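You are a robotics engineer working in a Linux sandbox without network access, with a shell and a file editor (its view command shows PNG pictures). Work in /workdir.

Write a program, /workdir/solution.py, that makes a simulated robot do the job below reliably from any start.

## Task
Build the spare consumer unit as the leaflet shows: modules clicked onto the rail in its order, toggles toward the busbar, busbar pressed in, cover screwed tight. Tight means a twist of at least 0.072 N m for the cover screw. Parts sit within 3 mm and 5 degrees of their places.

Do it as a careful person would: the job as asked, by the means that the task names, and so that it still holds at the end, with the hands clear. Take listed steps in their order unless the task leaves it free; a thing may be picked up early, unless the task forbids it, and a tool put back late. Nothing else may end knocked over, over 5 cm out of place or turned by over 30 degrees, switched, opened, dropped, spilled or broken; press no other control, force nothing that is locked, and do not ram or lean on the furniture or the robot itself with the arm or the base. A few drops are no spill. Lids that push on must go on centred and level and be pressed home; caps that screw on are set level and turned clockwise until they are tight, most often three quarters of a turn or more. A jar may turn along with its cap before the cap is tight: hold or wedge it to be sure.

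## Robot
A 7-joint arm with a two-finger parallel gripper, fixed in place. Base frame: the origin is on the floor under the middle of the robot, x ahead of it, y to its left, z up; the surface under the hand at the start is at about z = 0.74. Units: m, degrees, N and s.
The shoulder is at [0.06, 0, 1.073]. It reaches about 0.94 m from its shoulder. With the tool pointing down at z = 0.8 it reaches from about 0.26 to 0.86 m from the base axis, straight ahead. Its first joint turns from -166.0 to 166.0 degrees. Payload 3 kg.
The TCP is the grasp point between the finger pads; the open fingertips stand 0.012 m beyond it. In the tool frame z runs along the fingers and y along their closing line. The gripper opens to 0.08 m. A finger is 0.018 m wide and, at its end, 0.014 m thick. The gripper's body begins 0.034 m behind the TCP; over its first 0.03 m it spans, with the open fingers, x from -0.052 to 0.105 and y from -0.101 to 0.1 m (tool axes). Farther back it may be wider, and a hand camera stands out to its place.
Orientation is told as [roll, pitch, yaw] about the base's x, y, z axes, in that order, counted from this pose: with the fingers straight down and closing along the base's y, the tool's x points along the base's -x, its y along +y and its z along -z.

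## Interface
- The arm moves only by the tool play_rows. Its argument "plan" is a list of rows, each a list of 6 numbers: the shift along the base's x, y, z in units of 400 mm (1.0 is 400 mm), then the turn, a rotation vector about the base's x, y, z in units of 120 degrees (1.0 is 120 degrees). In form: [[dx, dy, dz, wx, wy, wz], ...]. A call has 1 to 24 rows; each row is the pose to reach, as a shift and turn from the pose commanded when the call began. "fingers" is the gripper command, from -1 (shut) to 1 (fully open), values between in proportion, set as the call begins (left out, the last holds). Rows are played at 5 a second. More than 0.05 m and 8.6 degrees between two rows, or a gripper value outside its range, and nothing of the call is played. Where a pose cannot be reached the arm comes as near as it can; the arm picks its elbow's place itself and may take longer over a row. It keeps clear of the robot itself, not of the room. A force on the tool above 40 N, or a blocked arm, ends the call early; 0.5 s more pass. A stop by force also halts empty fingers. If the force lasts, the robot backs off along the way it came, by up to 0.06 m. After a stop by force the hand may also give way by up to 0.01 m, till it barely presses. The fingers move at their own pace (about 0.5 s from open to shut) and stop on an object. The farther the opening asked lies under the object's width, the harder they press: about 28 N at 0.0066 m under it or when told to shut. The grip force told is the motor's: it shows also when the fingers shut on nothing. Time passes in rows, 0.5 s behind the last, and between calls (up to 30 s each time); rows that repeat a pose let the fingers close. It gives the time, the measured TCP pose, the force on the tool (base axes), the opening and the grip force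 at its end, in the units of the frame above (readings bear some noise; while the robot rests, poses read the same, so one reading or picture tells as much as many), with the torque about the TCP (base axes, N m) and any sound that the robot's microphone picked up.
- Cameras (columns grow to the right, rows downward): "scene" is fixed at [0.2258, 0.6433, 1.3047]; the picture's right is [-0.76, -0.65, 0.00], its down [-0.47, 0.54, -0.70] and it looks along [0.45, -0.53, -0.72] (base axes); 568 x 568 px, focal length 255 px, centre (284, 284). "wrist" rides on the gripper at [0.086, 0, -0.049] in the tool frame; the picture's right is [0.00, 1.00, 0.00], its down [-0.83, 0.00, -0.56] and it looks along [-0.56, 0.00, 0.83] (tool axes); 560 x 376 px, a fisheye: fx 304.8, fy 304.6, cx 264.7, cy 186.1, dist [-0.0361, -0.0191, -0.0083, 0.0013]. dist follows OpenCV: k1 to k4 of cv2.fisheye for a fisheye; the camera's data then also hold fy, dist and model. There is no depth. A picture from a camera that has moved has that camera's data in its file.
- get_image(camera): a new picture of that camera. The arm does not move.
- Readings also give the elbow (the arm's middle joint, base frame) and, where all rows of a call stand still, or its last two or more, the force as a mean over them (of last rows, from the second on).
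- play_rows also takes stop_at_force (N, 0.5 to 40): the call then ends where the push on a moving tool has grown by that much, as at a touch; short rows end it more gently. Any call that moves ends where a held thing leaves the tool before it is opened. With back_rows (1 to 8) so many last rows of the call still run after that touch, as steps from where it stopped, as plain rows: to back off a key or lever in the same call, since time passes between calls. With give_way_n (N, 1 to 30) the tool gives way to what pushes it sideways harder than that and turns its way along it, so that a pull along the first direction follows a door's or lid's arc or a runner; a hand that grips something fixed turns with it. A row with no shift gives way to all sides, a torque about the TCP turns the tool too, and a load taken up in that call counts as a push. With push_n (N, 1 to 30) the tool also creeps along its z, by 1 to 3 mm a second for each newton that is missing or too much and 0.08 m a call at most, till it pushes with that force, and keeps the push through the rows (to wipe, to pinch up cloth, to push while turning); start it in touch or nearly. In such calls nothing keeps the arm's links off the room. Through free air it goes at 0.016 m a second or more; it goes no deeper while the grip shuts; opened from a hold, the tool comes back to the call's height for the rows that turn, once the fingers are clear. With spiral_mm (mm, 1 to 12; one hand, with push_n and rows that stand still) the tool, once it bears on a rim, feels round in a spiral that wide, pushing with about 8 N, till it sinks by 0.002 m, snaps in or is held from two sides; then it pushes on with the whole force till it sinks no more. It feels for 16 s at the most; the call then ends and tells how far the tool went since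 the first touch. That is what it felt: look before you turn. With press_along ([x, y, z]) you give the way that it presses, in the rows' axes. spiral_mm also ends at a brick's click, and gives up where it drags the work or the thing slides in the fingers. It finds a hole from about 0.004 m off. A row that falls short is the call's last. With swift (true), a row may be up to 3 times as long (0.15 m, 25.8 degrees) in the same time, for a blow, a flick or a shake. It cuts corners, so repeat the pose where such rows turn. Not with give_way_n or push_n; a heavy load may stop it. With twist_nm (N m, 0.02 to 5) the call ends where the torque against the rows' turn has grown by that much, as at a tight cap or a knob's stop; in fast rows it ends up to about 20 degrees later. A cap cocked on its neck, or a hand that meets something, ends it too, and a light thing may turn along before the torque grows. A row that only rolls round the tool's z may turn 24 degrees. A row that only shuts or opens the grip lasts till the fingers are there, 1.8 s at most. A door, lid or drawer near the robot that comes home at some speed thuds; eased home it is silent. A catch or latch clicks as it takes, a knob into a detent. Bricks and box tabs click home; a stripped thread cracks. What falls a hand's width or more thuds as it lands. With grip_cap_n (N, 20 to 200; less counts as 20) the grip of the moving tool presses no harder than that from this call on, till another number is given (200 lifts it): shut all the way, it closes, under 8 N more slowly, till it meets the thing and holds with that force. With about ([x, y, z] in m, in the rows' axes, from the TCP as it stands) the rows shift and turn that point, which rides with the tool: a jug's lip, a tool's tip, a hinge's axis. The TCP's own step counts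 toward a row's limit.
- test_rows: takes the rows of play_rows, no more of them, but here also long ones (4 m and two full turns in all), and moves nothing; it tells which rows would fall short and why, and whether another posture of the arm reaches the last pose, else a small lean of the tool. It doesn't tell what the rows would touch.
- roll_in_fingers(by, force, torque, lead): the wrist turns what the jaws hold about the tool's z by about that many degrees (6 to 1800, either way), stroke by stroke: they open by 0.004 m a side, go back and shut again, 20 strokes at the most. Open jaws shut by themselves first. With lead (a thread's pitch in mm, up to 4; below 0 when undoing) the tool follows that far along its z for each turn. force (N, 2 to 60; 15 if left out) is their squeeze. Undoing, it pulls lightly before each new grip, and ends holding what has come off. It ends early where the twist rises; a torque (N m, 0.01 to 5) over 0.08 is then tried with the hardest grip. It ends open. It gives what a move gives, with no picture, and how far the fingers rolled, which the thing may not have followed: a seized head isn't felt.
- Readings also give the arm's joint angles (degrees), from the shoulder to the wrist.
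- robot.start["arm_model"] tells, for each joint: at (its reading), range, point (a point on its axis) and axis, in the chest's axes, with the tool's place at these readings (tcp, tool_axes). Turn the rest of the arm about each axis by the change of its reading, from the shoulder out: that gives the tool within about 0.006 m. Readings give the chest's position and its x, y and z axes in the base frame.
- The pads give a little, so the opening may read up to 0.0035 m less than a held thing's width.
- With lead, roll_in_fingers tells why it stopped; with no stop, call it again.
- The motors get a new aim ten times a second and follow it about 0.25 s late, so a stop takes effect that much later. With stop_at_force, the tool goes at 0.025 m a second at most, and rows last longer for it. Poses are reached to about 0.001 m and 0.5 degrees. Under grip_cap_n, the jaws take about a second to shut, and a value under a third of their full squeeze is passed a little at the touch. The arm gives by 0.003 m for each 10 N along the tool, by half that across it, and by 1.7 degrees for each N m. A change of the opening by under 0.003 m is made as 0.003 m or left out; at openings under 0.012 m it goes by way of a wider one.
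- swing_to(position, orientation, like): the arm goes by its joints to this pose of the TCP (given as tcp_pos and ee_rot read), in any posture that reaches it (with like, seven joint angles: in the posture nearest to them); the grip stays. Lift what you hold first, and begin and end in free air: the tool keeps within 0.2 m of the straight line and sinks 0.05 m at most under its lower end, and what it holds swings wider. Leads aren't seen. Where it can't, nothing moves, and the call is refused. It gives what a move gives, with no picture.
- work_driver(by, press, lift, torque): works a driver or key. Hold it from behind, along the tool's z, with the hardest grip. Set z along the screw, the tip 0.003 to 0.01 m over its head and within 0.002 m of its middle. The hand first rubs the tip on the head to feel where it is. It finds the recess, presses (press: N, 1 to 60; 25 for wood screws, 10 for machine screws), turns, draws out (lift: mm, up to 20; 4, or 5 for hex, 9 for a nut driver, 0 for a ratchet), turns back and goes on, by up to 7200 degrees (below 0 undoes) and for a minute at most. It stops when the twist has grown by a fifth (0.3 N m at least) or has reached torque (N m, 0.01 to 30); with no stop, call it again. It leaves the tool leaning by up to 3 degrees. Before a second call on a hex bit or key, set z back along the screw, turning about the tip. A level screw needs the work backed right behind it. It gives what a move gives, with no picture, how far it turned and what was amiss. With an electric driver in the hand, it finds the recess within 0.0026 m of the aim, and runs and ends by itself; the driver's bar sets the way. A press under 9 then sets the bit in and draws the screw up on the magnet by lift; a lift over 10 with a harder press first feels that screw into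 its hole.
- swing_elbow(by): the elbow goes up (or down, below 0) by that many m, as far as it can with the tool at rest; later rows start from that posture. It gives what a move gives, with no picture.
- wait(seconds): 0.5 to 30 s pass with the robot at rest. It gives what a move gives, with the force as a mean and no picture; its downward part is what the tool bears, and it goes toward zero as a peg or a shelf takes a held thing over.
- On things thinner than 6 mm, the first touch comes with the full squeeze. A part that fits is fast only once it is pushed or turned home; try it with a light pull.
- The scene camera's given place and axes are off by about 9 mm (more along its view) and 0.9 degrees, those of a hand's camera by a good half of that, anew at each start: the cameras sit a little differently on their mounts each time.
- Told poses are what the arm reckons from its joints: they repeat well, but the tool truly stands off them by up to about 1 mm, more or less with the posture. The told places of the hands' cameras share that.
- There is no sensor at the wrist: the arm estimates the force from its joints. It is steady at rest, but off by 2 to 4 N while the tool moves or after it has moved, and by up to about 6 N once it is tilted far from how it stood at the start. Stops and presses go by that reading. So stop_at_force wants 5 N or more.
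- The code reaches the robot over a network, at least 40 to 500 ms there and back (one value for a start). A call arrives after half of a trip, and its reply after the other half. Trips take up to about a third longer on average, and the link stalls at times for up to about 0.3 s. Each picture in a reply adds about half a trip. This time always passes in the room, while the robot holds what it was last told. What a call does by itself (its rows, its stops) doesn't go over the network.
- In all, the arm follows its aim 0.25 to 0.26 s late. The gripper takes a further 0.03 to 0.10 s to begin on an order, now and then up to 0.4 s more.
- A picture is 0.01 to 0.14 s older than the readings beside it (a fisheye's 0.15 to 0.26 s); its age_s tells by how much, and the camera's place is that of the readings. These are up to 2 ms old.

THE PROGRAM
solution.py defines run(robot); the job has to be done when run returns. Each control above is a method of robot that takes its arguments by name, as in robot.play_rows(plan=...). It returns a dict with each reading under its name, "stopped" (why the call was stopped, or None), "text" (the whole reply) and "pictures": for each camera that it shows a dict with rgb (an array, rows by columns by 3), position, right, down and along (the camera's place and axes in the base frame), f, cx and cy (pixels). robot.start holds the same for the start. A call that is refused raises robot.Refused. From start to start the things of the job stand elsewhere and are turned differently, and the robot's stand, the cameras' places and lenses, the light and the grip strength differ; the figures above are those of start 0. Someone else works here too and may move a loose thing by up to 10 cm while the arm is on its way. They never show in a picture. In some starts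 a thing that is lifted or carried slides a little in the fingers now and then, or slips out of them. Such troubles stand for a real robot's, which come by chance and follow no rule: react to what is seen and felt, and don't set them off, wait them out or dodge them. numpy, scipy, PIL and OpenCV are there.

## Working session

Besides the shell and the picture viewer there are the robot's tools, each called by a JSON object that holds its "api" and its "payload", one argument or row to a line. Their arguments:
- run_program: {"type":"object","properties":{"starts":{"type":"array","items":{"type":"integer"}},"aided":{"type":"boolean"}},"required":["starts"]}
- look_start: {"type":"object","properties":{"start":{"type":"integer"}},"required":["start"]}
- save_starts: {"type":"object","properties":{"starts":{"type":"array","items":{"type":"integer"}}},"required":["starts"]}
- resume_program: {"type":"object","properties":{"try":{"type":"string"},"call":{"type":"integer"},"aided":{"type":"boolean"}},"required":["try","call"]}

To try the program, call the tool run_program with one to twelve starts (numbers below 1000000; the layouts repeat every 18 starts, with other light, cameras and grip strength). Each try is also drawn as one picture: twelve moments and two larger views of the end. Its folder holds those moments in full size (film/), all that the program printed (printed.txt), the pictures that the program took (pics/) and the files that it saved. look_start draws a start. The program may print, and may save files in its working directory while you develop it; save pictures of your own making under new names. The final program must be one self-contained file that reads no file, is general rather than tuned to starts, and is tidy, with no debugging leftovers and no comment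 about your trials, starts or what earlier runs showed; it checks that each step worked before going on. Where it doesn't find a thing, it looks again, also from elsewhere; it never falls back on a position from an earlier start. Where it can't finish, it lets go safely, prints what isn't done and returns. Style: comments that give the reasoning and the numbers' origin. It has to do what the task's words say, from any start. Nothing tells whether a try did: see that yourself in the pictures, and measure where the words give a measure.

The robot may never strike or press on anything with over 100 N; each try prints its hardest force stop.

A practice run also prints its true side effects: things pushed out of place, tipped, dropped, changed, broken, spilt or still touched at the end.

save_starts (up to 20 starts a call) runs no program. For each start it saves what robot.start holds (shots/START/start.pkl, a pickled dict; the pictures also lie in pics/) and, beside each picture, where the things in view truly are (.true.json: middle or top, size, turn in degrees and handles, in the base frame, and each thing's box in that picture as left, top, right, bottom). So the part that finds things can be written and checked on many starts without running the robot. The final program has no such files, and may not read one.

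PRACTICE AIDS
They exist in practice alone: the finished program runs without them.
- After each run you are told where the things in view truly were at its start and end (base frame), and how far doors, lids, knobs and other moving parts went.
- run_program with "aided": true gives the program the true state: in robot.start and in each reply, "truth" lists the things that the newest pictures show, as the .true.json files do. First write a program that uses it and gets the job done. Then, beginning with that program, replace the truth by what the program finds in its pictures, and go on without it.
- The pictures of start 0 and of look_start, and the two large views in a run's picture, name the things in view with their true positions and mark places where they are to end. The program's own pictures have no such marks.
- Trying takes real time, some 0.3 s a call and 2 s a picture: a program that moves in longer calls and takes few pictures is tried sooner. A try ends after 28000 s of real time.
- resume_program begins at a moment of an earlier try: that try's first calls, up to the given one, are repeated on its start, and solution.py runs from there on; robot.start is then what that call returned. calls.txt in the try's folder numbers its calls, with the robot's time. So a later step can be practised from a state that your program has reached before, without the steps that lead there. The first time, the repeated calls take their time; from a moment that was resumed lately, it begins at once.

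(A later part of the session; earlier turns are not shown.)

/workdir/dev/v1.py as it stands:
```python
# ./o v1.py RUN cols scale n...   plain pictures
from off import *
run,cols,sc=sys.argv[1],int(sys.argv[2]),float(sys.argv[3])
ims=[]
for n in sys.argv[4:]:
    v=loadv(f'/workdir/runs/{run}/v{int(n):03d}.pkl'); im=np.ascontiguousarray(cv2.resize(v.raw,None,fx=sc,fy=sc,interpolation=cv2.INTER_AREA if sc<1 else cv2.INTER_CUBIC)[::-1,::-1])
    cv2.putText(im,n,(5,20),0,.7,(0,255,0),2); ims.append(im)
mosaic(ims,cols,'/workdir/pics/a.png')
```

```bash
cd /workdir && cat src/f_bench.py
```

```text
# ---------------------------------------------------------------------------- the bench

# The leaflet's row from right to left, which is also the order of its steps: name, units
# of width, and the paints of nose and toggle.
ROW = [("main switch", 2, "white", "red"), ("safety switch", 2, "grey", "black"),
       ("green breaker", 1, "green", "black"), ("red breaker", 1, "red", "black"),
       *[("blue breaker", 1, "blue", "black")] * 2, *[("yellow breaker", 1, "yellow", "black")] * 2,
       ("blank module", 1, "black", None)]

# Views that cover the board and the bench beside it, from sides that see between the
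# modules: x and y of the target, distance, heading and dip.
SURVEY = [(-0.08, -0.36, 0.3, 0, 80), (-0.1, -0.18, 0.3, 0, 85), (-0.12, 0, 0.28, 0, 85),
          (-0.1, 0.16, 0.28, 0, 85), (-0.04, 0.3, 0.3, 0, 80), (-0.02, 0.38, 0.3, 40, 70),
          (0.03, 0.27, 0.27, 90, 65), (-0.16, 0.05, 0.25, 90, 70), (-0.16, -0.2, 0.25, -70, 70),
          (0.1, -0.3, 0.25, -70, 80), (0.16, -0.07, 0.35, 0, 50)]
BENCH_ENDS = [(x, 0.48 * side, 0.3, 50 * side, 70) for side in BOTH for x in (-0.12, 0.08)]
# And views of one spot, with x and y counted from it.
AROUND = [(-0.05, 0, 0.28, 0, 78), (0, -0.06, 0.28, -60, 78), (0.04, 0, 0.28, 0, 78), (0, 0.06, 0.28, 70, 78),
          (0, 0, 0.25, 30, 55)]


class Bench:
    """What is known of the things on the bench, and the looking that finds it out."""

    def __init__(self, arm):
        self.arm, self.mount = arm, Mount()
        picture = arm.robot.start["pictures"]["wrist"]
        self.camera = inverse(arm.pose) @ View(picture, arm.pose, arm.opening, self.mount).told
        self.base, self.board = Thing("base", BASE), Thing("board", BOARD)
        self.leaflet = Thing("leaflet", LEAFLET)
        self.modules, edge = [], -5.5 * PITCH
        for name, units, nose, toggle in ROW:
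            shape = module_shape(units, nose, toggle)
            self.modules.append(Part(name, shape, shift(0, edge + units * PITCH / 2, SEAT), module_grips(shape)))
            edge += units * PITCH
        self.busbar = Part("busbar", BUSBAR, shift(-0.0355, PITCH / 2, 0.0418), busbar_grips(), spins=(0, 180))
        self.cover = Part("cover", COVER, shift(z=POST_TOP - 0.0337), cover_grips())
        # A screw is let go with its tip 5 mm into the cover.
        self.screws = [Part("cover screw", SCREW, shift(0, side * POST_Y, PLATE + 0.013), screw_grips(), range(0, 360, 5))
                       for side in BOTH]
        self.driver = Part("screwdriver", DRIVER, pose(CORNER + 0.012 * Y) @ turn(X, -57), driver_grips(), (0, 180))
        self.stack = [*self.modules, self.busbar, self.cover]  # in the order of the leaflet's steps
        # Large and coloured things first: each that is found rules out guesses for the rest.
        self.loose = [self.cover, self.driver, *self.modules[2:8], *self.modules[:2], self.modules[8], self.busbar]
        self.held, self.in_hand = None, None

    def things(self, *but):
        """All that has a known place outside the hand."""
        return [t for t in (self.base, self.board, self.leaflet, *self.loose, *self.screws)
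                if t.pose is not None and t is not self.held and t not in but]

    @property
    def frame(self):
        return self.board.pose if self.board.pose is not None else self.base.pose

    @property
    def heading(self):
        return bearing(self.frame[:3, 0])

    @property
    def grounds(self):
        """What a screw may lie on, besides the bench."""
        return [self.board] + [self.cover] * self.cover.mounted

    def at(self, x=0.0, y=0.0, z=0.0):
        """A point of the board frame."""
        return carry(self.frame, (x, y, z))

    def in_base(self, part):
        """Whether a part lies in or on the base."""
        points = carry(inverse(self.base.pose) @ part.pose, part.shape.skin)
        return (np.abs(points[:, :2]) < BASE.high[:2]).all(1).mean() > 0.05

    def cloud(self):
        """Points on all that rides on the tool."""
        load = [carry(self.in_hand, self.held.shape.skin[::2])] if self.held else []
        return np.vstack([HAND, fingers(self.arm.opening), *load])

    def travel(self, goal, spare=0.0):
        """Goes to a pose by the lowest route that is clear and within reach. Low, because
        a thing that slips from the fingers should not fall far."""
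        arm = self.arm
        if self.frame is None:
            return arm.move(*arm.route(goal, 0), step=0.045)
        relief, cloud = Relief(self.things(), self.frame), self.cloud()
        # What has not been found yet may stand as high as a module on its end.
        lowest = 0.12 if any(part.pose is None for part in self.loose) else 0.06
        # Only a goal near the gap in the last joint's range may be reached from either side.
        ways = (False, True)[:1 + (abs(arm.joints.roll_for(goal) - arm.joints.limits[6].mean()) > 150)]
        if abs(arm.reply["joint angles"][2]) > 50:  # the elbow has swung out
            arm.lift_elbow()
        heights = self.frame[2, 3] + lowest + np.array([0, 3, 6, 9, 13, 18, 25]) / 100
        for drawn_in, other_way, height in itertools.product((False, True), ways, heights):
            route = arm.route(goal, height, other_way, drawn_in)
            across = [route[0]] + [m for a, b in zip(route, route[1:-1]) for m in arm.line(a, b, 0.02)]
            if relief.clearance(across, cloud, 8).min() > 0.012 + spare and arm.reaches(route):
                return arm.move(*route, step=0.03 if self.held else 0.045)
        raise NoWay("the arm has no clear way there")

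    def snap(self):
        picture = self.arm.listen(self.arm.robot.get_image(camera="wrist"))["pictures"]["wrist"]
        return View(picture, self.arm.pose, self.arm.opening, self.mount)

    def tool_to_see(self, target, distance, yaw, dip):
        """The tool's pose from which the camera looks at the target along a heading,
        dipped by so many degrees under the horizontal."""
        own_dip = np.degrees(np.arcsin(self.camera[2, 2]))
        tool = tool_pose((0, 0, 0), yaw, dip - own_dip)
        camera = tool @ self.camera
        return pose(target - distance * camera[:3, 2] - camera[:3, 3]) @ tool

    def look(self, target, distance, yaw, dip, unhidden=False):
        """A picture from as near to the asked side as the arm has room and reaches with ease,
        and if so asked, from where nothing hides the target."""
        wishes = sorted(itertools.product((0, -15, 15, -30, 30, -50, 50, -75, 75, -110, 110, -145, 145),
                                          (0, -8, -16, -24, -32), (0, 30, 70)),
                        key=lambda w: abs(w[0]) + 2 * abs(w[1]) + w[2])
        tools = np.array([self.tool_to_see(target, distance + far * MM, yaw + a, max(40, dip + b))
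                          for a, b, far in wishes])
        if self.frame is None:
            ease = self.arm.joints.solve(tools)[1]
        else:
            relief = Relief(self.things(), self.frame)
            ease = np.where(relief.clearance(tools, self.cloud(), 15) > 0.015,
                            arm_ease(self.arm.joints, relief, tools), -1)
        if unhidden:
            sight = Relief(self.things(*self.screws), self.frame).clearance(
                tools @ self.camera, np.outer(np.arange(0.02, distance - 0.012, 0.003), Z), 4)
            ease = np.where(sight > 0, ease, np.minimum(ease, 2))
        for _ in range(4):
            best = np.argmax(np.minimum(ease, 10))
            if ease[best] < 2:
                break
            try:
                self.travel(tools[best])
                return self.snap()
            except NoWay:
                ease[[abs(a - wishes[best][0]) < 25 for a, _, _ in wishes]] = -1
        raise NoWay("the arm has no room to look")

    def find_board(self):
        """Looks down from high up, first where the hand stands and then further round."""
        ahead = bearing(self.arm.pose[:3, 3])
        for swing in (0, 35, -35, -70, 70, -105, 105):
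            azimuth = np.clip(ahead + swing, -120, 120)
            base = find_base(self.look(carry(turn(Z, azimuth), (0.6, 0, 0.75)), 0.42, azimuth, 72))
            if base:
                self.base.pose = base.pose
                return
        raise Trouble("the unit's base is nowhere to be seen")

    def calibrate(self):
        """The base is fixed, so views of it from all round tell both where it is and how
        the camera sits: turning the hand shows the offset across the tool, tilting it the
        offset along the tool. Each view differs little enough from the last to be matched."""
        sightings = []
        for yaw, dip, distance in ((0, 80, 0.27), (0, 48, 0.24), (45, 66, 0.24), (90, 56, 0.22),
                                   (100, 88, 0.24), (150, 80, 0.25), (-60, 60, 0.24)):
            view = self.look(self.at(z=0.02), distance, self.heading + yaw, dip)
            # First the base alone is laid into the new picture; its edges found there
            # are then within the joint fit's reach.
            seen = self.base.placed(self.frame)
            slide(seen, [view], (), grid(0.012, 0.001, *view.pose[:3, :2].T))
            fit([seen], [view], reaches=(5, 4, 3, 2, 1.5))
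            sightings.append((view, inverse(view.pose) @ seen.pose))
            self._solve_mount(sightings)
        views = [view for view, _ in sightings]
        if fit([self.base], views, reaches=(2, 1.5, 1.5), give=LEVEL, mount=self.mount) < 0.5:
            raise Trouble("the pictures of the base don't agree")
        # The base's lit faces tell how the camera renders white.
        whites = np.vstack([view.sample(view.rgb, view.project(points[paints == "white"]))
                            for view in views for points, paints in [view.faces(self.base, ())]])
        whites = whites[whites.max(1) < 248]
        self.mount.white = np.median(whites / whites[:, 1:2], 0) * np.percentile(whites[:, 1], 80)
        return views

    def _solve_mount(self, sightings):
        corners = np.array(list(itertools.product(*zip(BASE.low, BASE.high))))

        def misses(x):
            self.mount.error = x[:6]
            self.base.pose = pose(x[6:9]) @ turn(Z, x[9])
            apart = [carry(view.pose @ seen, corners) - carry(self.frame, corners) for view, seen in sightings]
            return np.r_[np.ravel(apart) / MM, x[:6] / MOUNT_SPREAD]

        start = np.r_[self.mount.error, self.frame[:3, 3], self.heading]
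        misses(least_squares(misses, start, loss="soft_l1", x_scale="jac").x)

    def survey(self, wishes):
        views = []
        for x, y, distance, yaw, dip in wishes:
            with contextlib.suppress(NoWay):
                views.append(self.look(self.at(x, y), distance, self.heading + yaw, dip))
        return views or [self.snap()]

    def get_to_know(self):
        """Finds the board, calibrates the camera and finds all that lies about."""
        self.board.pose = None
        self.find_board()
        close = self.calibrate()
        self.board.pose = self.base.pose
        views = self.survey(SURVEY)
        # The long board fixes the heading better than the base alone can.
        fit([self.base, self.board], close + views, reaches=(5, 4, 3, 2, 1.5, 1.5), give=LEVEL, mount=self.mount)
        self.leaflet.pose = find_leaflet(views, self.things(self.leaflet), self.frame)[1]
        self.seek(views, (-0.28, 0.2, -0.52, 0.52))
        self.seek_screws(views + close, (-0.24, 0.16, -0.52, 0.52), self.screws)

    def align(self, view):
        """The base slides when it is pushed with 12 N, and the arm's reckoning is off by up to
        1 mm with its posture. So each part is aimed at the unit as its last picture shows it."""
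        shown = self.cover if self.cover.mounted else self.base
        others = self.things(shown) + ([self.held.placed(view.tool @ self.in_hand)] if self.held else [])
        for reach in (0, 0.015, 0.11):
            trial = shown.placed(shown.pose)
            slide(trial, [view], others, grid(reach, max(MM, reach / 50)))
            if fit([trial], [view], others, (4, 3, 2, 1.5), RESTING) > 0.5:
                break
        else:
            raise Trouble("the unit isn't where it was")
        moved = trial.pose @ inverse(shown.pose)
        for thing in self.things():
            if thing is self.base or getattr(thing, "mounted", False):
                thing.pose = moved @ thing.pose

    def close_ups(self, point):
        return CloseUps(point, self.grounds, self.things(*self.grounds, *self.screws))

    def examine(self, point):
        """Looks from near at a point where a screw may lie: (merit, pose, views). Two views
        will do for one that clearly lies or stands; which way up a leaning one is takes more."""
        close, merit, where, views = self.close_ups(point), 0.0, None, []
        for yaw, dip in ((0, 82), (75, 62), (-75, 62), (130, 70)):
            with contextlib.suppress(NoWay):
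                view = self.look(close.point, 0.14, bearing(point) + yaw, dip, unhidden=True)
                if close.add(view):
                    views.append(view)
                    merit, where = close.screw()
                    plain = abs(where[2, 2] - SCREW.rests[0][2, 2]) < 0.01 or abs(where[2, 2]) > 0.999
                    if merit < min(0.6, 0.25 + 0.15 * len(views)) or len(views) > 1 and merit > 0.75 and plain:
                        break
        return merit, where, views

    def seek_screws(self, views, area, screws):
        """Tries to find, by what these views show, those of the screws that have no known place."""
        for speck in find_specks(views, self.things(), Relief(self.grounds, self.frame), area):
            missing = [screw for screw in screws if screw.pose is None]
            if missing and all(np.linalg.norm(s.middle - speck) > 0.015 for s in self.screws if s.pose is not None):
                merit, where, _ = self.examine(speck)
                if merit > missing[0].least_merit:
                    missing[0].pose = where

    def measure(self, part, views):
        """Measures a part anew that is about where it was; tells whether it is there."""
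        if part.shape is SCREW:
            close = self.close_ups(part.middle)
            if not [close.add(view) for view in views][-1]:
                return True
            # The newest picture was taken in the posture that is to grip, and shares its error.
            merit, where = close.polish(close.screw()[1], (0, 1), first=-1)
            there = merit > 0.45
        else:
            trial, others = part.placed(part.pose), self.things(part)
            merit, where = measure(trial, views, others, self.frame), trial.pose
            if merit < 0.5 and not part.shape.round:  # from afar, one way of leaning looks much like another
                fits = [(0.8 * merit, where) for merit, where in rolled_fits(part, views, others, self.frame)]
                merit, where = max([(merit, where), *fits], key=lambda f: f[0])
            if part in self.modules:  # end for end, a module differs only in its toggle and its slot
                trial = part.placed(where @ turn(Z, 180))
                merit, where = max((merit, where), (0.85 * measure(trial, views, others, self.frame), trial.pose),
                                   key=lambda f: f[0])
            there = merit > part.least_merit
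        if there:
            part.pose = min(part.spun(where), key=lambda m: gap(m, part.pose)[1])
        return there

    def seek(self, views, area, spot=None):
        """Tries to find in these views whatever has no known place: in an area of the ground, and
        near a spot also on top of other things. Among so many poses, false fits reach 0.3."""
        plan = Plan(views, self.frame, area, 0.003)
        for part in self.loose:
            if part.pose is None:
                merit, where = find(part, plan, self.things())
                if merit < 0.55 and spot is not None:
                    tumbled = find_tumbled(part, views, self.things(), self.frame, spot)
                    merit, where = tumbled if tumbled[0] > max(merit, 0.33) else (merit, where)
                if merit > part.least_merit:
                    # The cover is to go on the way round that it lies.
                    backward = part is self.cover and where[:3, 0] @ self.frame[:3, 0] < 0
                    part.pose = where @ turn(Z, 180 * backward)

    def review(self, views, but=(), wanted=None):
        """Checks the loose things that the views show well; gives those that are gone. Small
        changes are taken for the fit's error, except in the one that is wanted."""
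        gone = []
        for part in self.loose:
            if part.pose is None or part.mounted or part is self.held or part in but:
                continue
            others = self.things(part)
            points = carry(part.pose, part.shape.skin[::3])
            if max(view.sees(points, others).mean() for view in views) > 0.7:
                trial = part.placed(part.pose)
                if measure(trial, views, others, self.frame) < part.least_merit:
                    gone.append(part)
                elif part is wanted or gap(trial.pose, part.pose)[0] > 2 * MM:
                    part.pose = trial.pose
        return gone

    def search(self, part, last_seen):
        """Looks for a part that isn't where it was: round that spot first, then over the whole
        bench, and at last from near at each piece of it."""
        def around(x, y):
            return self.survey([(x + dx, y + dy, *side) for dx, dy, *side in AROUND]), \
                (x - 0.17, x + 0.17, y - 0.17, y + 0.17), self.at(x, y)

        def sweeps(x, y):
            yield around(x, y)
            yield self.survey(SURVEY + BENCH_ENDS), (-0.26, 0.3, -0.61, 0.61), None
            pieces = itertools.product((-0.14, 0.04), (0, 0.2, -0.2, 0.42, -0.42))
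            yield from itertools.starmap(around, sorted(pieces, key=lambda p: np.hypot(p[0] - x, p[1] - y)))

        part.pose = None
        for views, area, spot in sweeps(*carry(inverse(self.frame), last_seen)[:2]):
            for other in self.review(views):
                other.pose = None
            self.seek(views, area, spot)
            if part.shape is SCREW:
                self.seek_screws(views, area, [part])
            if part.pose is not None:
                return self.seek(views, area, spot)  # it may have hidden another one
        raise Lost(f"the {part.name} is nowhere to be seen")

    def locate(self, part):
        """Makes sure of a part and its neighbours in fresh views, which it gives."""
        sought = []
        for _ in range(4):
            if part.pose is None:
                self.search(part, self.at())
            views = [self.look(part.middle, 0.23, bearing(part.middle), 72)]
            gone = self.review(views, sought, part)
            if part.shape is SCREW and not gone:
                merit, where, views = self.examine(part.middle)
                if merit > part.least_merit:
                    part.pose = where
                else:
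                    gone = [part]
            if not gone:
                return views
            sought += gone
            for missed in gone:
                if missed.pose is not None:
                    self.search(missed, missed.middle)
        raise Trouble(f"the things round the {part.name} are unclear")
```

```bash
cd /workdir && cat src/g_hand.py src/b_arm.py
```

```text
# ---------------------------------------------------------------------------- taking and putting

TOUCH = 6        # N; the force reading drifts by up to 4 N while the arm moves
# How far a held thing may be off in the tool's frame: the pads centre it and square it up.
HELD = np.array([0.004, 0.0003, 0.004, 0.01, 0.1, 0.01])


def spots(reach_x, reach_y, step):
    """Offsets that fill an ellipse, from its middle outward."""
    offsets = grid(max(reach_x, reach_y), step)[:, :2]
    sizes = np.hypot(*(offsets / (reach_x, reach_y)).T)
    return offsets[np.argsort(sizes, kind="stable")[:np.sum(sizes <= 1)]]


def squared_up(in_hand, planned):
    """A part's pose in the tool's frame once the pads have centred it and turned its faces
    parallel to them, which leaves only its shifts along them and its turn between them."""
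    error = in_hand @ inverse(planned)
    return shift(error[0, 3], 0, error[2, 3]) @ turn(Y, np.degrees(rotation_between(planned, in_hand)[1])) @ planned


class Hand:
    """Takes parts, carries them and puts them down."""

    def __init__(self, bench):
        self.bench, self.arm = bench, bench.arm
        self.move, self.seen = None, None

    def tool_for(self, where):
        """The tool's pose that puts the held part there."""
        return where @ inverse(self.bench.in_hand)

    @property
    def held_pose(self):
        return self.arm.pose @ self.bench.in_hand

    def holds(self):
        """The pads give by up to 3.5 mm, also round a screw's shank."""
        grip = self.move.grip
        least = 1.5 * MM if grip.rough else grip.width - 3.5 * MM
        return least < self.arm.opening < grip.width + 2 * MM and self.arm.reply["finger_force"] > 5

    def check_hold(self):
        if not self.holds():
            raise Trouble(f"the {self.bench.held.name} is not in the fingers")

    def feel(self, goal, force=TOUCH, step=0.003):
        """Goes toward a pose until the tool touches something; tells whether it did. The force
        reading may stop it in free air, so a stop counts only if 2 mm more won't move it."""
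        arm, touched = self.arm, False
        way = unit(goal[:3, 3] - arm.aim[:3, 3])
        for _ in range(6):
            stopped = arm.play(arm.line(arm.aim, goal, step), stop_at_force=force)
            arm.aim = here = arm.pose
            if stopped:
                arm.play([pose(2 * MM * way) @ here] * 2)
                touched = (arm.pose - here)[:3, 3] @ way < 0.8 * MM
                arm.play([arm.pose])
            if self.bench.held:
                self.check_hold()
            if touched or not stopped or (goal - arm.pose)[:3, 3] @ way < 0:
                break
        return touched

    def rise(self, height):
        self.arm.move(shift(z=height) @ self.arm.aim, step=0.015)

    def fetch(self, part, park=False):
        """Brings the part into a grip in which it can be mounted, and tells whether it is so. With
        park, or if modules have to come off the rail for it, it is left on a free place instead."""
        bench, mover, views = self.bench, part, None
        for _ in range(24):
            views = views or bench.locate(mover)
            anchor = bench.frame if part is bench.driver else bench.base.pose
            goals = [] if park else part.spun(anchor @ part.place)
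            row = [module for module in bench.modules if module.mounted and bench.in_base(part) and not bench.busbar.mounted]
            move = next_move(self.arm.joints, part, goals, bench.things(), bench.frame, row)
            park = park or move.part.mounted
            if move.part is not mover:
                mover, views = move.part, None
            elif self.take(move, views):
                if move.final:
                    part.place = inverse(anchor) @ move.goal
                    return True
                self.put(move.goal)
                if park and mover is part:
                    return False
                mover, views = part, None
        raise Trouble(f"the {part.name} can't be brought into a good grip")

    def take(self, move, views):
        """Takes the part, unless a last look from just above shows that the plan is stale."""
        bench, arm, part, grip = self.bench, self.arm, move.part, move.grip
        part.pose, self.move = move.start, move
        arm.grip(grip.width + 2 * grip.room)
        try:
            bench.travel(shift(z=0.05) @ part.pose @ grip.tool)
            if forearm_room(arm.joints, Relief(bench.things(), bench.frame), [arm.reply["joint angles"]]) < 0.045:
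                raise NoWay("the forearm would come down on something")
        except NoWay:
            part.failures += [part.pose @ grip.tool] * 3
            return False
        views.append(bench.snap())
        if not bench.measure(part, views):
            raise Trouble(f"the {part.name} has moved")
        moved, degrees = part.middle - carry(move.start, part.shape.middle), gap(part.pose, move.start)[1]
        if np.linalg.norm(moved) > 3 * MM or degrees > (10 if part.shape is SCREW else 4) and not grip.rough:
            return False
        if grip.rough:  # there is no room to go anywhere else
            part.pose = move.start
        self.lower_to(part, grip)
        if part.home is None:
            part.home = part.pose
        arm.grip(0)
        part.mounted = False
        if not self.holds():
            raise Trouble(f"the fingers missed the {part.name}")
        bench.held, bench.in_hand = part, squared_up(inverse(arm.pose) @ part.pose, inverse(grip.tool))
        if not part.shape.round and not grip.rough:
            self.seen = self.sighting(bench.in_hand)
            if self.seen is None:
                self.let_go()
                raise Trouble(f"the {part.name} isn't in the fingers as planned")
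        self.rise(0.03)
        self.check_hold()
        return True

    def lower_to(self, part, grip):
        """Brings the open fingers down round a part. The pictures tell heights only to 1.5 mm,
        so fingers that are to come nearer to the ground than that feel for it."""
        bench, arm, tool = self.bench, self.arm, part.pose @ grip.tool
        spare = Relief(bench.things(part), bench.frame).clearance(tool, fingers(arm.opening), 0)[0]
        arm.move(shift(z=0.035) @ tool)
        near = spare < 1.5 * MM
        if self.feel(shift(z=0.005 * near) @ tool, TOUCH + 1, 0.005) \
                or near and self.feel(shift(z=-0.004) @ tool, TOUCH + 1, 0.0015):
            higher = arm.pose[2, 3] + min(spare, MM) - tool[2, 3]
            if higher > 3 * MM:
                raise Trouble(f"the fingers met something on their way to the {part.name}")
            if near:
                part.pose = shift(z=higher) @ part.pose
            tool = shift(z=higher) @ tool
        arm.settle(tool)

    def sighting(self, guess, view=None):
        """The held part's pose in the tool's frame as a picture shows it, or None."""
        bench = self.bench
        view, others, tool = view or bench.snap(), bench.things(), self.arm.pose
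        fits = []
        for tilt in (0, 0, -6, 6, -14, 14, -25, 25):
            trial = bench.held.placed(tool @ turn(Y, tilt) @ guess)
            if fits:  # it isn't where it was
                slide(trial, [view], others, grid(0.012, 0.001, tool[:3, 0], tool[:3, 2]))
            share = fit([trial], [view], others, (8, 6, 4, 3, 2, 2), HELD, tool[:3, :3])
            fits.append((share, inverse(tool) @ trial.pose))
            if fits[0][0] > 0.5:
                break
        merit, seen = max(fits, key=lambda f: f[0])
        return seen if merit > 0.3 else None

    def inspect(self):
        """Looks whether the part has slid in the fingers, and gives the view. From so near, a fit
        is off by up to 2 mm along the line of sight, but by the same each time: its change counts."""
        bench = self.bench
        self.check_hold()
        view = bench.snap()
        if bench.held.shape.round or self.move.grip.rough:
            return view
        seen = self.sighting(self.seen, view)
        if seen is None:
            raise Trouble(f"it is unclear how the {bench.held.name} sits in the fingers")
        # A slide along the pads shows in the picture's rows; the fit's own scatter stays under 3.
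        old, new = (carry(view.tool @ m, bench.held.shape.edges) for m in (self.seen, seen))
        shown = view.sees(old)
        rows = np.abs(view.project(new) - view.project(old))[shown, 1]
        if rows.mean() > 3 and np.linalg.norm(new - old, axis=1).mean() > 1.5 * MM:
            bench.in_hand, self.seen = seen @ inverse(self.seen) @ bench.in_hand, seen
        return view

    def press(self, most):
        """Presses straight down from a touch until something snaps, then eases off. The arm
        springs sideways under load, so the aim gives way to the side force that this makes."""
        arm = self.arm
        snaps, zero = arm.heard["snap"], arm.force
        for depth in [4, 2.5] + [1.5] * 10:
            aside = np.clip((arm.force - zero)[:2], -5, 5) * 0.2 * MM
            arm.play([shift(*aside, -depth * MM) @ arm.aim] * 2)
            if arm.heard["snap"] > snaps or arm.force[2] > most:
                break
        arm.play([arm.pose] * 2)
        return arm.heard["snap"] > snaps

    def touch(self, point, yaw):
        """Feels for a point from above with the shut fingers; gives how much higher it is."""
        tool = tool_pose(point + FINGERTIP * Z, yaw)
        self.arm.grip(0)
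        self.bench.travel(shift(z=0.015) @ tool)
        self.feel(shift(z=-0.008) @ tool, step=0.002)
        return self.arm.pose[2, 3] - tool[2, 3]

    def poke(self, point, yaw, most):
        """Presses on a point from above with the shut fingers."""
        if self.touch(point, yaw) > -5 * MM:
            self.press(most)
        self.rise(0.02)

    def let_go(self, where=None):
        self.bench.held.pose = self.held_pose if where is None else where
        self.arm.grip(self.move.grip.width + 2 * self.move.grip.room)
        self.bench.held = None
        self.rise(0.05)

    def put(self, where, inspect=True):
        """Sets the held part down on a free place."""
        self.bench.travel(shift(z=0.03) @ self.tool_for(where), spare=0.02 * self.move.grip.rough)
        if inspect:
            self.inspect()
        tool = self.tool_for(where)
        self.arm.move(shift(z=0.028) @ tool)
        self.feel(shift(z=-0.015 if self.move.grip.rough else -0.005) @ tool)
        self.let_go(None if self.move.grip.rough else where)

    def set_down_here(self):
        arm = self.arm
        arm.aim = arm.pose
        if self.bench.held and self.holds():
            self.feel(shift(z=self.bench.frame[2, 3] + BENCH - arm.pose[2, 3]) @ arm.pose, step=0.005)
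            self.let_go()

    def free(self):
        """After trouble: ends with empty fingers well above the bench. A part that is still
        held is set down; one that has slipped out is looked for."""
        bench, arm, move = self.bench, self.arm, self.move
        arm.play([arm.pose] * 2)
        arm.aim = arm.pose
        if move:
            move.part.failures.append((move.goal if bench.held and self.holds() else move.start) @ move.grip.tool)
        if bench.held and self.holds():
            planner = Planner(arm.joints, bench.held, bench.things(), bench.frame)
            places = [move.start] + planner.free_places()
            try:
                self.put(places[planner.costs(places, [move.grip]).argmin()], inspect=False)
            except Trouble:
                self.set_down_here()
        lost, last_seen = bench.held, bench.held and bench.held.placed(self.held_pose).middle
        bench.held = self.move = None
        if arm.opening > 2 * MM and arm.reply["finger_force"] > 5:  # they have shut on something unplanned
            arm.grip(arm.opening + 0.008)
        if bench.frame is not None:
            arm.play(arm.line(arm.aim, shift(z=max(0, bench.frame[2, 3] + 0.17 - arm.aim[2, 3])) @ arm.aim, 0.015))
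            arm.aim = arm.pose
        if lost:
            bench.search(lost, last_seen)
# ---------------------------------------------------------------------------- the arm

def read_pose(reply):
    rotation = Rotation.from_euler("xyz", reply["ee_rot"], degrees=True).as_matrix()
    return pose(reply["tcp_pos"], rotation) @ FINGERS_DOWN


HARD = 8  # degrees left to a joint's limit


class Joints:
    """The arm's kinematics from robot.start, to tell beforehand which poses it can reach."""

    def __init__(self, start):
        model = start["arm_model"]
        chest = pose(start["chest position"], np.transpose(start["chest axes"]))
        self.zero = np.radians(model["at"])
        self.axes = unit(np.array(model["axis"]) @ chest[:3, :3].T)
        self.points = carry(chest, model["point"])
        self.tool = chest @ pose(model["tcp"], np.transpose(model["tool_axes"]))
        self.limits = np.array(model["range"], float)
        # The elbow is straight at 27 degrees, where the arm is singular; stay short of that.
        self.limits[3, 0] = 32
        self.limits[2] = (-100, 100)  # the elbow stays up

    def forward(self, angles):
        """For rows of joint angles (radians): the tool's poses, the joints' axes and points."""
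        frame = np.tile(np.eye(4), (len(angles), 1, 1))
        axes, points = [], []
        for axis, point, angle in zip(self.axes, self.points, (angles - self.zero).T):
            axes.append(frame[:, :3, :3] @ axis)
            points.append(frame[:, :3, :3] @ point + frame[:, :3, 3])
            step = np.tile(np.eye(4), (len(angles), 1, 1))
            step[:, :3, :3] = Rotation.from_rotvec(angle[:, None] * axis).as_matrix()
            step[:, :3, 3] = point - step[:, :3, :3] @ point
            frame = frame @ step
        return frame @ self.tool, np.stack(axes, 1), np.stack(points, 1)

    def roll_for(self, goal):
        """The last joint's angle if the arm stood in one upright plane (degrees)."""
        middle = self.limits[6].mean()
        return middle + wrap(bearing(goal[:3, 3] - self.points[0]) - tool_yaw(goal) - middle)

    def solve(self, goals):
        """Elbow-up postures (degrees) for tool poses, and each one's ease: the degrees that
        are left to the nearest joint limit, or -1 where the pose is out of reach."""
        goals = np.array(goals).reshape(-1, 4, 4)
        angles, ease = self._solve(goals, 0, np.array([1, 1, 0.1, 1, 1, 1, 1]))
        ease = np.minimum(ease, np.maximum(110 - np.abs(angles[:, 4]), HARD))
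        # Where the upright plane won't do, the arm swings its elbow out and bends or flips its
        # wrist. That works, but is never counted as easy.
        for swung in ((0, 0, 0, 0, 0, -50, 0), *((-80 * s, 20, 80 * s, 40, -115 * s, 0, 80 * s) for s in BOTH)):
            hard = np.flatnonzero(ease < HARD)
            if len(hard):
                other, other_ease = self._solve(goals[hard], swung, np.ones(7))
                other_ease = np.minimum(other_ease, HARD)
                better = other_ease > ease[hard]
                angles[hard[better]], ease[hard[better]] = other[better], other_ease[better]
        return angles, ease

    def _solve(self, goals, swung, freedom):
        q = np.radians(np.add(swung, [[bearing(g[:3, 3] - self.points[0]), 30, 0, 100, 0, 50, self.roll_for(g)]
                                      for g in goals]))
        low, high = np.radians(self.limits).T
        for _ in range(25):
            tools, axes, points = self.forward(q)
            twist = Rotation.from_matrix(goals[:, :3, :3] @ tools[:, :3, :3].transpose(0, 2, 1))
            miss = np.hstack([goals[:, :3, 3] - tools[:, :3, 3], 0.3 * twist.as_rotvec()])
            jacobian = np.concatenate([np.cross(axes, tools[:, None, :3, 3] - points), 0.3 * axes], 2)
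            jacobian *= freedom[:, None]
            gram = jacobian.transpose(0, 2, 1) @ jacobian + 3e-4 * np.eye(6)
            step = (jacobian @ np.linalg.solve(gram, miss[..., None]))[..., 0] * freedom
            q = np.clip(q + step / np.maximum(1, np.abs(step).max(1, keepdims=True) / 0.4), low, high)
        ease = np.degrees(np.minimum(q - low, high - q).min(1))
        return np.degrees(q), np.where(np.linalg.norm(miss, axis=1) < 1.5 * MM, ease, -1.0)


class Arm:
    """Moves in straight lines. Rows count from the commanded pose, which the robot doesn't
    tell: aim keeps track of it, and is set anew from the reading wherever nothing pushes."""

    def __init__(self, robot):
        self.robot = robot
        self.joints = Joints(robot.start)
        self.heard = collections.Counter()
        self._note(robot.start)
        self.aim = self.pose

    def _note(self, reply):
        self.reply = reply
        self.pose = read_pose(reply)
        self.opening = reply["gripper_width"]
        self.force = np.array(reply.get("mean force", reply["force"]), float)
        self.listen(reply)
        return reply

    def listen(self, reply):
        self.heard.update({sound: str(reply.get("heard", "")).count(sound) for sound in ("snap", "pop")})
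        return reply

    @property
    def catches(self):
        """How many push fits hold: each snaps as it takes and pops as it lets go."""
        return self.heard["snap"] - self.heard["pop"]

    def _send(self, control, **arguments):
        try:
            return self._note(getattr(self.robot, control)(**arguments))
        except self.robot.Refused as refusal:
            raise NoWay(str(refusal)) from refusal

    def lift_elbow(self):
        self._send("swing_elbow", by=0.3)
        self.aim = self.pose

    def _rows(self, goals):
        rows, last = [], np.zeros(3)
        for goal in goals:  # a turn that has passed 180 degrees goes on the same way
            near = rotation_between(self.aim, goal)
            last = min(near, near - 2 * np.pi * unit(near), key=lambda v: np.linalg.norm(v - last))
            rows.append([*((goal[:3, 3] - self.aim[:3, 3]) / 0.4), *(np.degrees(last) / 120)])
        return rows

    def reaches(self, goals):
        try:
            return "every row is in reach" in self.listen(self.robot.test_rows(plan=self._rows(goals)))["text"]
        except self.robot.Refused:
            return False

    def play(self, goals, **options):
        """Plays poses as rows; gives the reason if the robot stopped before the last."""
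        for first in range(0, len(goals), 24):
            part = goals[first:first + 24]
            stopped = self._send("play_rows", plan=self._rows(part), **options)["stopped"]
            self.aim = self.pose if stopped else part[-1]
            if stopped:
                return stopped
        return None

    @staticmethod
    def line(start, goal, step, swing=8.0):
        metres, degrees = gap(start, goal)
        count = max(1, int(np.ceil(max(metres / step, degrees / swing))))
        return [blend(start, goal, (k + 1) / count) for k in range(count)]

    def move(self, *goals, step=0.04, swing=8.0, **options):
        """Through free air, by way of the given poses. Anything in the way is trouble."""
        rows = []
        for goal in goals:
            rows += self.line(rows[-1] if rows else self.aim, goal, step, swing)
        stopped = self.play(rows + rows[-1:], **options)
        self.aim = self.pose
        metres, degrees = gap(self.pose, goals[-1])
        if stopped or metres > 5 * MM or degrees > 3:
            raise Trouble(stopped or f"the arm fell {metres / MM:.0f} mm and {degrees:.0f} degrees short")

    def settle(self, goal, **options):
        """A move, with what is left of the arm's 1 mm of tracking error taken out."""
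        self.move(goal, **options)
        for _ in range(2):
            metres, degrees = gap(self.pose, goal)
            if metres > 0.35 * MM or degrees > 0.25:
                self.move(goal)

    def grip(self, opening):
        """Sets the fingers; a row that stands still lasts until they are there."""
        for _ in range(3):  # the jolt of meeting a fixed thing may halt them
            if not self.play([self.aim] * 2, fingers=float(np.clip(opening / 0.04 - 1, -1, 1))):
                break

    def route(self, goal, height, other_way=False, drawn_in=False):
        """Poses that lead up to a height, across, and down to the goal. The hand goes round
        the robot, and turns the way that should keep its last joint inside its range. Far out,
        a leaning hand can't turn; drawn in, it turns upright and within 0.55 m."""
        a, b = first, last = [shift(z=max(0, height - m[2, 3])) @ m for m in (self.aim, goal)]
        if drawn_in:
            a, b = (tool_pose((*(m[:2, 3] * min(1, 0.55 / np.hypot(*m[:2, 3]))), m[2, 3]), tool_yaw(m)) for m in (a, b))
        azimuths = [bearing(m[:3, 3] - self.joints.points[0]) for m in (a, b)]
        spin = (azimuths[1] - azimuths[0]) - (self.joints.roll_for(b) - self.reply["joint angles"][6])
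        spin += wrap(tool_yaw(b) - tool_yaw(a) - spin)
        spin -= 360 * np.sign(spin) * other_way
        unspun = pose(b[:3, 3], turn(Z, -spin)[:3, :3] @ b[:3, :3])
        count = max(1, int(np.ceil(max(abs(spin), abs(azimuths[1] - azimuths[0])) / 20)))
        across = []
        for part in np.arange(1, count + 1) / count:
            m = blend(a, unspun, part)
            radius = np.interp(part, (0, 1), [np.hypot(*p[:2, 3]) for p in (a, b)])
            at = (*(unit(m[:2, 3]) * max(np.hypot(*m[:2, 3]), min(radius, 0.5))), m[2, 3])
            across.append(pose(at, turn(Z, spin * part)[:3, :3] @ m[:3, :3]))
        return [first, a, *across, last, goal] if drawn_in else [first, *across, goal]
```

```bash
cd /workdir && grep -n -i "screwdriver" runs/040_start32/log.txt | cut -c1-220 | head -30; grep -n "TROUBLE" runs/040_start32/log.txt | cut -c1-200 | head -50
```

```text
4:[70s v19] find screwdriver 0.42 (-115.3,-295.7,11.8) up[-0.0, 1.0, 0.05] yaw179.6
308:[1024s v120] move screwdriver (-114.6,-295.1,11.8) up[-0.0, 1.0, 0.05] yaw179.4 (-113.8,-219.2,16.7) y89 p30 -> (-169.8,-69.7,61.8) up[-0.0, 0.84, 0.54] yaw-180.0 (-169.8,-6.4,103.9) y90 p0 w32 cost 1.4 FINAL
309:[1031s v121]   measure screwdriver 2 0.44 (-114.7,-295.0,11.8) up[0.0, 1.0, 0.05] yaw179.6
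321:[1074s v126] find screwdriver 0.03 (-291.4,-61.3,-0.2) up[0.0, 1.0, 0.05] yaw-1.3
322:[1074s v126] tumbled screwdriver 0.34 (-67.4,-82.2,81.4) up[0.0, 0.96, 0.29] yaw108.4
329:[1125s v129] move screwdriver (-68.8,-86.2,11.8) up[-0.0, 1.0, 0.05] yaw108.1 (-114.2,-100.5,16.3) y-165 p15 -> (-80.0,-300.0,13.8) up[-0.0, 1.0, 0.05] yaw3.1 (-82.0,-252.4,18.3) y90 p15 w10 cost 8.4 
330:[1137s v130]   measure screwdriver 2 0.36 (-67.0,-85.0,23.3) up[0.0, 1.0, -0.03] yaw107.7
332:[1137s v130] move screwdriver (-67.0,-85.0,23.3) up[0.0, 1.0, -0.03] yaw107.7 (-118.7,-101.0,25.1) y-165 p15 -> (-80.0,-300.0,20.7) up[0.0, 1.0, -0.03] yaw2.7 (-82.1,-245.9,22.5) y90 p15 w10 cost 7.7 
333:[1143s v131]   measure screwdriver 3 0.22 (-70.0,-87.5,11.8) up[-0.0, 1.0, 0.05] yaw105.9
335:[1143s v131] move screwdriver (-70.0,-87.5,11.8) up[-0.0, 1.0, 0.05] yaw105.9 (-116.0,-100.1,16.3) y-165 p15 -> (-80.0,-300.0,13.8) up[-0.0, 1.0, 0.05] yaw0.9 (-80.2,-252.4,18.3) y90 p15 w10 cost 8.3 
337:[1148s v132] move screwdriver (-68.0,-84.1,41.9) up[-0.0, 0.98, 0.18] yaw108.5 (-118.6,-100.6,32.1) y-165 p15 -> (-80.0,-300.0,24.6) up[0.01, 1.0, -0.08] yaw3.5 (-82.8,-246.1,28.9) y90 p-0 w22 cost 7.7 
338:[1153s v133] take TROUBLE the screwdriver has moved
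339:[1153s v133] take TROUBLE the screwdriver has moved
354:[1187s v136] move screwdriver (-68.0,-84.1,41.9) up[-0.0, 0.98, 0.18] yaw108.5 (-118.6,-100.6,32.1) y15 p-15 -> (-80.0,-300.0,24.6) up[0.01, 1.0, -0.08] yaw3.5 (-82.8,-246.1,28.9) y-90 p0 w10 cost 7.7 
357:[1195s v137]   measure screwdriver 2 0.3 (-71.1,-86.2,32.2) up[-0.0, 0.98, 0.21] yaw109.2
359:[1195s v137] move screwdriver (-71.1,-86.2,32.2) up[-0.0, 0.98, 0.21] yaw109.2 (-113.7,-100.5,22.9) y180 p15 -> (-80.0,-300.0,21.4) up[0.08, 1.0, -0.04] yaw-11.4 (-70.6,-255.1,23.4) y60 p-0 w22 cost 8.1 
362:[1208s v138]   measure screwdriver 3 0.22 (-70.3,-85.4,11.8) up[0.0, 1.0, 0.05] yaw110.2
364:[1208s v138] move screwdriver (-70.3,-85.4,11.8) up[0.0, 1.0, 0.05] yaw110.2 (-115.2,-101.2,16.3) y-165 p15 -> (-80.0,-300.0,13.8) up[0.0, 1.0, 0.05] yaw5.2 (-83.7,-252.5,18.3) y90 p15 w22 cost 8.4 
369:[1216s v139] take TROUBLE the screwdriver has moved
370:[1216s v139] take TROUBLE the screwdriver has moved
385:[1250s v142] move screwdriver (-70.3,-85.4,11.8) up[0.0, 1.0, 0.05] yaw110.2 (-115.3,-100.7,16.3) y-180 p15 -> (-80.0,-300.0,13.8) up[0.0, 1.0, 0.05] yaw-9.8 (-70.8,-253.4,18.3) y60 p15 w22 cost 9.0 
388:[1262s v143]   measure screwdriver 2 0.27 (-70.5,-88.9,11.8) up[-0.0, 1.0, 0.05] yaw108.6
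390:[1262s v143] move screwdriver (-70.5,-88.9,11.8) up[-0.0, 1.0, 0.05] yaw108.6 (-115.9,-103.1,16.3) y180 p15 -> (-80.0,-300.0,13.8) up[-0.0, 1.0, 0.05] yaw-11.4 (-69.6,-253.6,18.3) y60 p15 w22 cost 9.0 
393:[1268s v144]   measure screwdriver 3 0.21 (-70.2,-88.7,11.8) up[0.0, 1.0, 0.05] yaw108.8
396:[1276s v144] take TROUBLE the fingers missed the screwdriver
397:[1276s v144] take TROUBLE the fingers missed the screwdriver
412:[1309s v147] move screwdriver (-70.5,-88.9,11.8) up[-0.0, 1.0, 0.05] yaw108.6 (-135.3,-110.1,15.2) y-165 p15 -> (-80.0,-300.0,13.8) up[-0.0, 1.0, 0.05] yaw3.6 (-83.7,-231.9,17.2) y90 p15 w10 cost 9.2 
417:[1323s v148]   measure screwdriver 2 0.04 (-71.4,-85.6,14.4) up[-0.0, 1.0, -0.0] yaw112.7
418:[1323s v148] take TROUBLE the screwdriver has moved
419:[1323s v148] take TROUBLE the screwdriver has moved
38:[203s v32] move TROUBLE stopped in row 8: the held thing left the tool; the commanded pose is now the measured one
39:[203s v32] travel TROUBLE stopped in row 8: the held thing left the tool; the commanded pose is now the measured one
40:[203s v32] mount_next TROUBLE stopped in row 8: the held thing left the tool; the commanded pose is now the measured one
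317:[1055s v121] move TROUBLE stopped in row 6: the held thing left the tool; the commanded pose is now the measured one
318:[1055s v121] travel TROUBLE stopped in row 6: the held thing left the tool; the commanded pose is now the measured one
319:[1055s v121] gauge TROUBLE stopped in row 6: the held thing left the tool; the commanded pose is now the measured one
320:[1055s v121] tighten TROUBLE stopped in row 6: the held thing left the tool; the commanded pose is now the measured one
338:[1153s v133] take TROUBLE the screwdriver has moved
339:[1153s v133] take TROUBLE the screwdriver has moved
369:[1216s v139] take TROUBLE the screwdriver has moved
370:[1216s v139] take TROUBLE the screwdriver has moved
396:[1276s v144] take TROUBLE the fingers missed the screwdriver
397:[1276s v144] take TROUBLE the fingers missed the screwdriver
418:[1323s v148] take TROUBLE the screwdriver has moved
419:[1323s v148] take TROUBLE the screwdriver has moved
437:[1365s v151] move TROUBLE the arm fell 13 mm and 2 degrees short
438:[1365s v151] travel TROUBLE the arm fell 13 mm and 2 degrees short
439:[1365s v151] take TROUBLE the arm fell 13 mm and 2 degrees short
440:[1365s v151] take TROUBLE the arm fell 13 mm and 2 degrees short
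461:[1408s v154] move TROUBLE stopped in row 13: the force on the tool passed its limit at 40 N (the readings are from after the stop); the commanded pose is now the measured one
462:[1408s v154] travel TROUBLE stopped in row 13: the force on the tool passed its limit at 40 N (the readings are from after the stop); the commanded pose is now the measured one
463:[1408s v154] take TROUBLE stopped in row 13: the force on the tool passed its limit at 40 N (the readings are from after the stop); the commanded pose is now the measured one
464:[1408s v154] take TROUBLE stopped in row 13: the force on the tool passed its limit at 40 N (the readings are from after the stop); the commanded pose is now the measured one
482:[1449s v157] move TROUBLE stopped in row 6: the force on the tool passed its limit at 40 N (the readings are from after the stop); the commanded pose is now the measured one
483:[1449s v157] travel TROUBLE stopped in row 6: the force on the tool passed its limit at 40 N (the readings are from after the stop); the commanded pose is now the measured one
484:[1449s v157] take TROUBLE stopped in row 6: the force on the tool passed its limit at 40 N (the readings are from after the stop); the commanded pose is now the measured one
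485:[1449s v157] take TROUBLE stopped in row 6: the force on the tool passed its limit at 40 N (the readings are from after the stop); the commanded pose is now the measured one
```

```bash
cd /workdir && W=200 ./lg 040_start32 1020 1130 "sighting" ; ./o v1.py 040_start32 3 1 122 123 124 125 126 129
```

```text
[1020s v119] DONE set_screw screw catches 10
[1024s v120] move screwdriver (-114.6,-295.1,11.8) up[-0.0, 1.0, 0.05] yaw179.4 (-113.8,-219.2,16.7) y89 p30 -> (-169.8,-69.7,61.8) up[-0.0, 0.84, 0.54] yaw-180.0 (-169.8,-6.4,103.9) y90 p0 w32 cost 1
[1031s v121]   measure screwdriver 2 0.44 (-114.7,-295.0,11.8) up[0.0, 1.0, 0.05] yaw179.6
[1034s v121]   feel False (-113.5,-218.9,16.6) y90 p30 F [2.4 0.4 0.5]
[1037s v121]   lowered (-114.7,-295.0,11.8) up[0.0, 1.0, 0.05] yaw179.6 (-114.8,-219.3,16.9) y90 p30
[1040s v121] take True w 0.0325
[1046s v121]   feel False (-169.4,-155.5,5.8) up[0.0, 0.84, 0.54] yaw-179.9 F [1.6 2.  0.2]
[1052s v121] DONE driver pivot 0.0316 (-170.3,-167.5,185.1) y90 p-0
[1053s v121] DONE driver take 0.0316 (-170.2,-157.8,234.7) y90 p0
[1055s v121]     ! stopped in row 6: the held thing left the tool; the commanded pose is now the measured one F [ 3.  -0.9  0.3] w 0.0 q [57.4, -13.7, 0.0, 145.7, -0.5, 48.4, -103.7]
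[1055s v121] move TROUBLE stopped in row 6: the held thing left the tool; the commanded pose is now the measured one
[1055s v121] travel TROUBLE stopped in row 6: the held thing left the tool; the commanded pose is now the measured one
[1055s v121] gauge TROUBLE stopped in row 6: the held thing left the tool; the commanded pose is now the measured one
[1055s v121] tighten TROUBLE stopped in row 6: the held thing left the tool; the commanded pose is now the measured one
[1074s v126] find screwdriver 0.03 (-291.4,-61.3,-0.2) up[0.0, 1.0, 0.05] yaw-1.3
[1074s v126] tumbled screwdriver 0.34 (-67.4,-82.2,81.4) up[0.0, 0.96, 0.29] yaw108.4
[1074s v126] freed
[1107s v127]   screw 1 0.89 (0.6,113.0,77.1) yaw0.0
[1112s v128]   screw 2 0.84 (0.5,112.6,74.0) yaw0.0
[1120s v128]   feel True (-1.0,114.0,92.9) y90 p-0 F [ 1.7 -0.4  0.9]
[1120s v128]   touch 0.1
[1121s v128] DONE set_screw screw catches 10
[1125s v129] move screwdriver (-68.8,-86.2,11.8) up[-0.0, 1.0, 0.05] yaw108.1 (-114.2,-100.5,16.3) y-165 p15 -> (-80.0,-300.0,13.8) up[-0.0, 1.0, 0.05] yaw3.1 (-82.0,-252.4,18.3) y90 p15 w10 cost 8.4 
```

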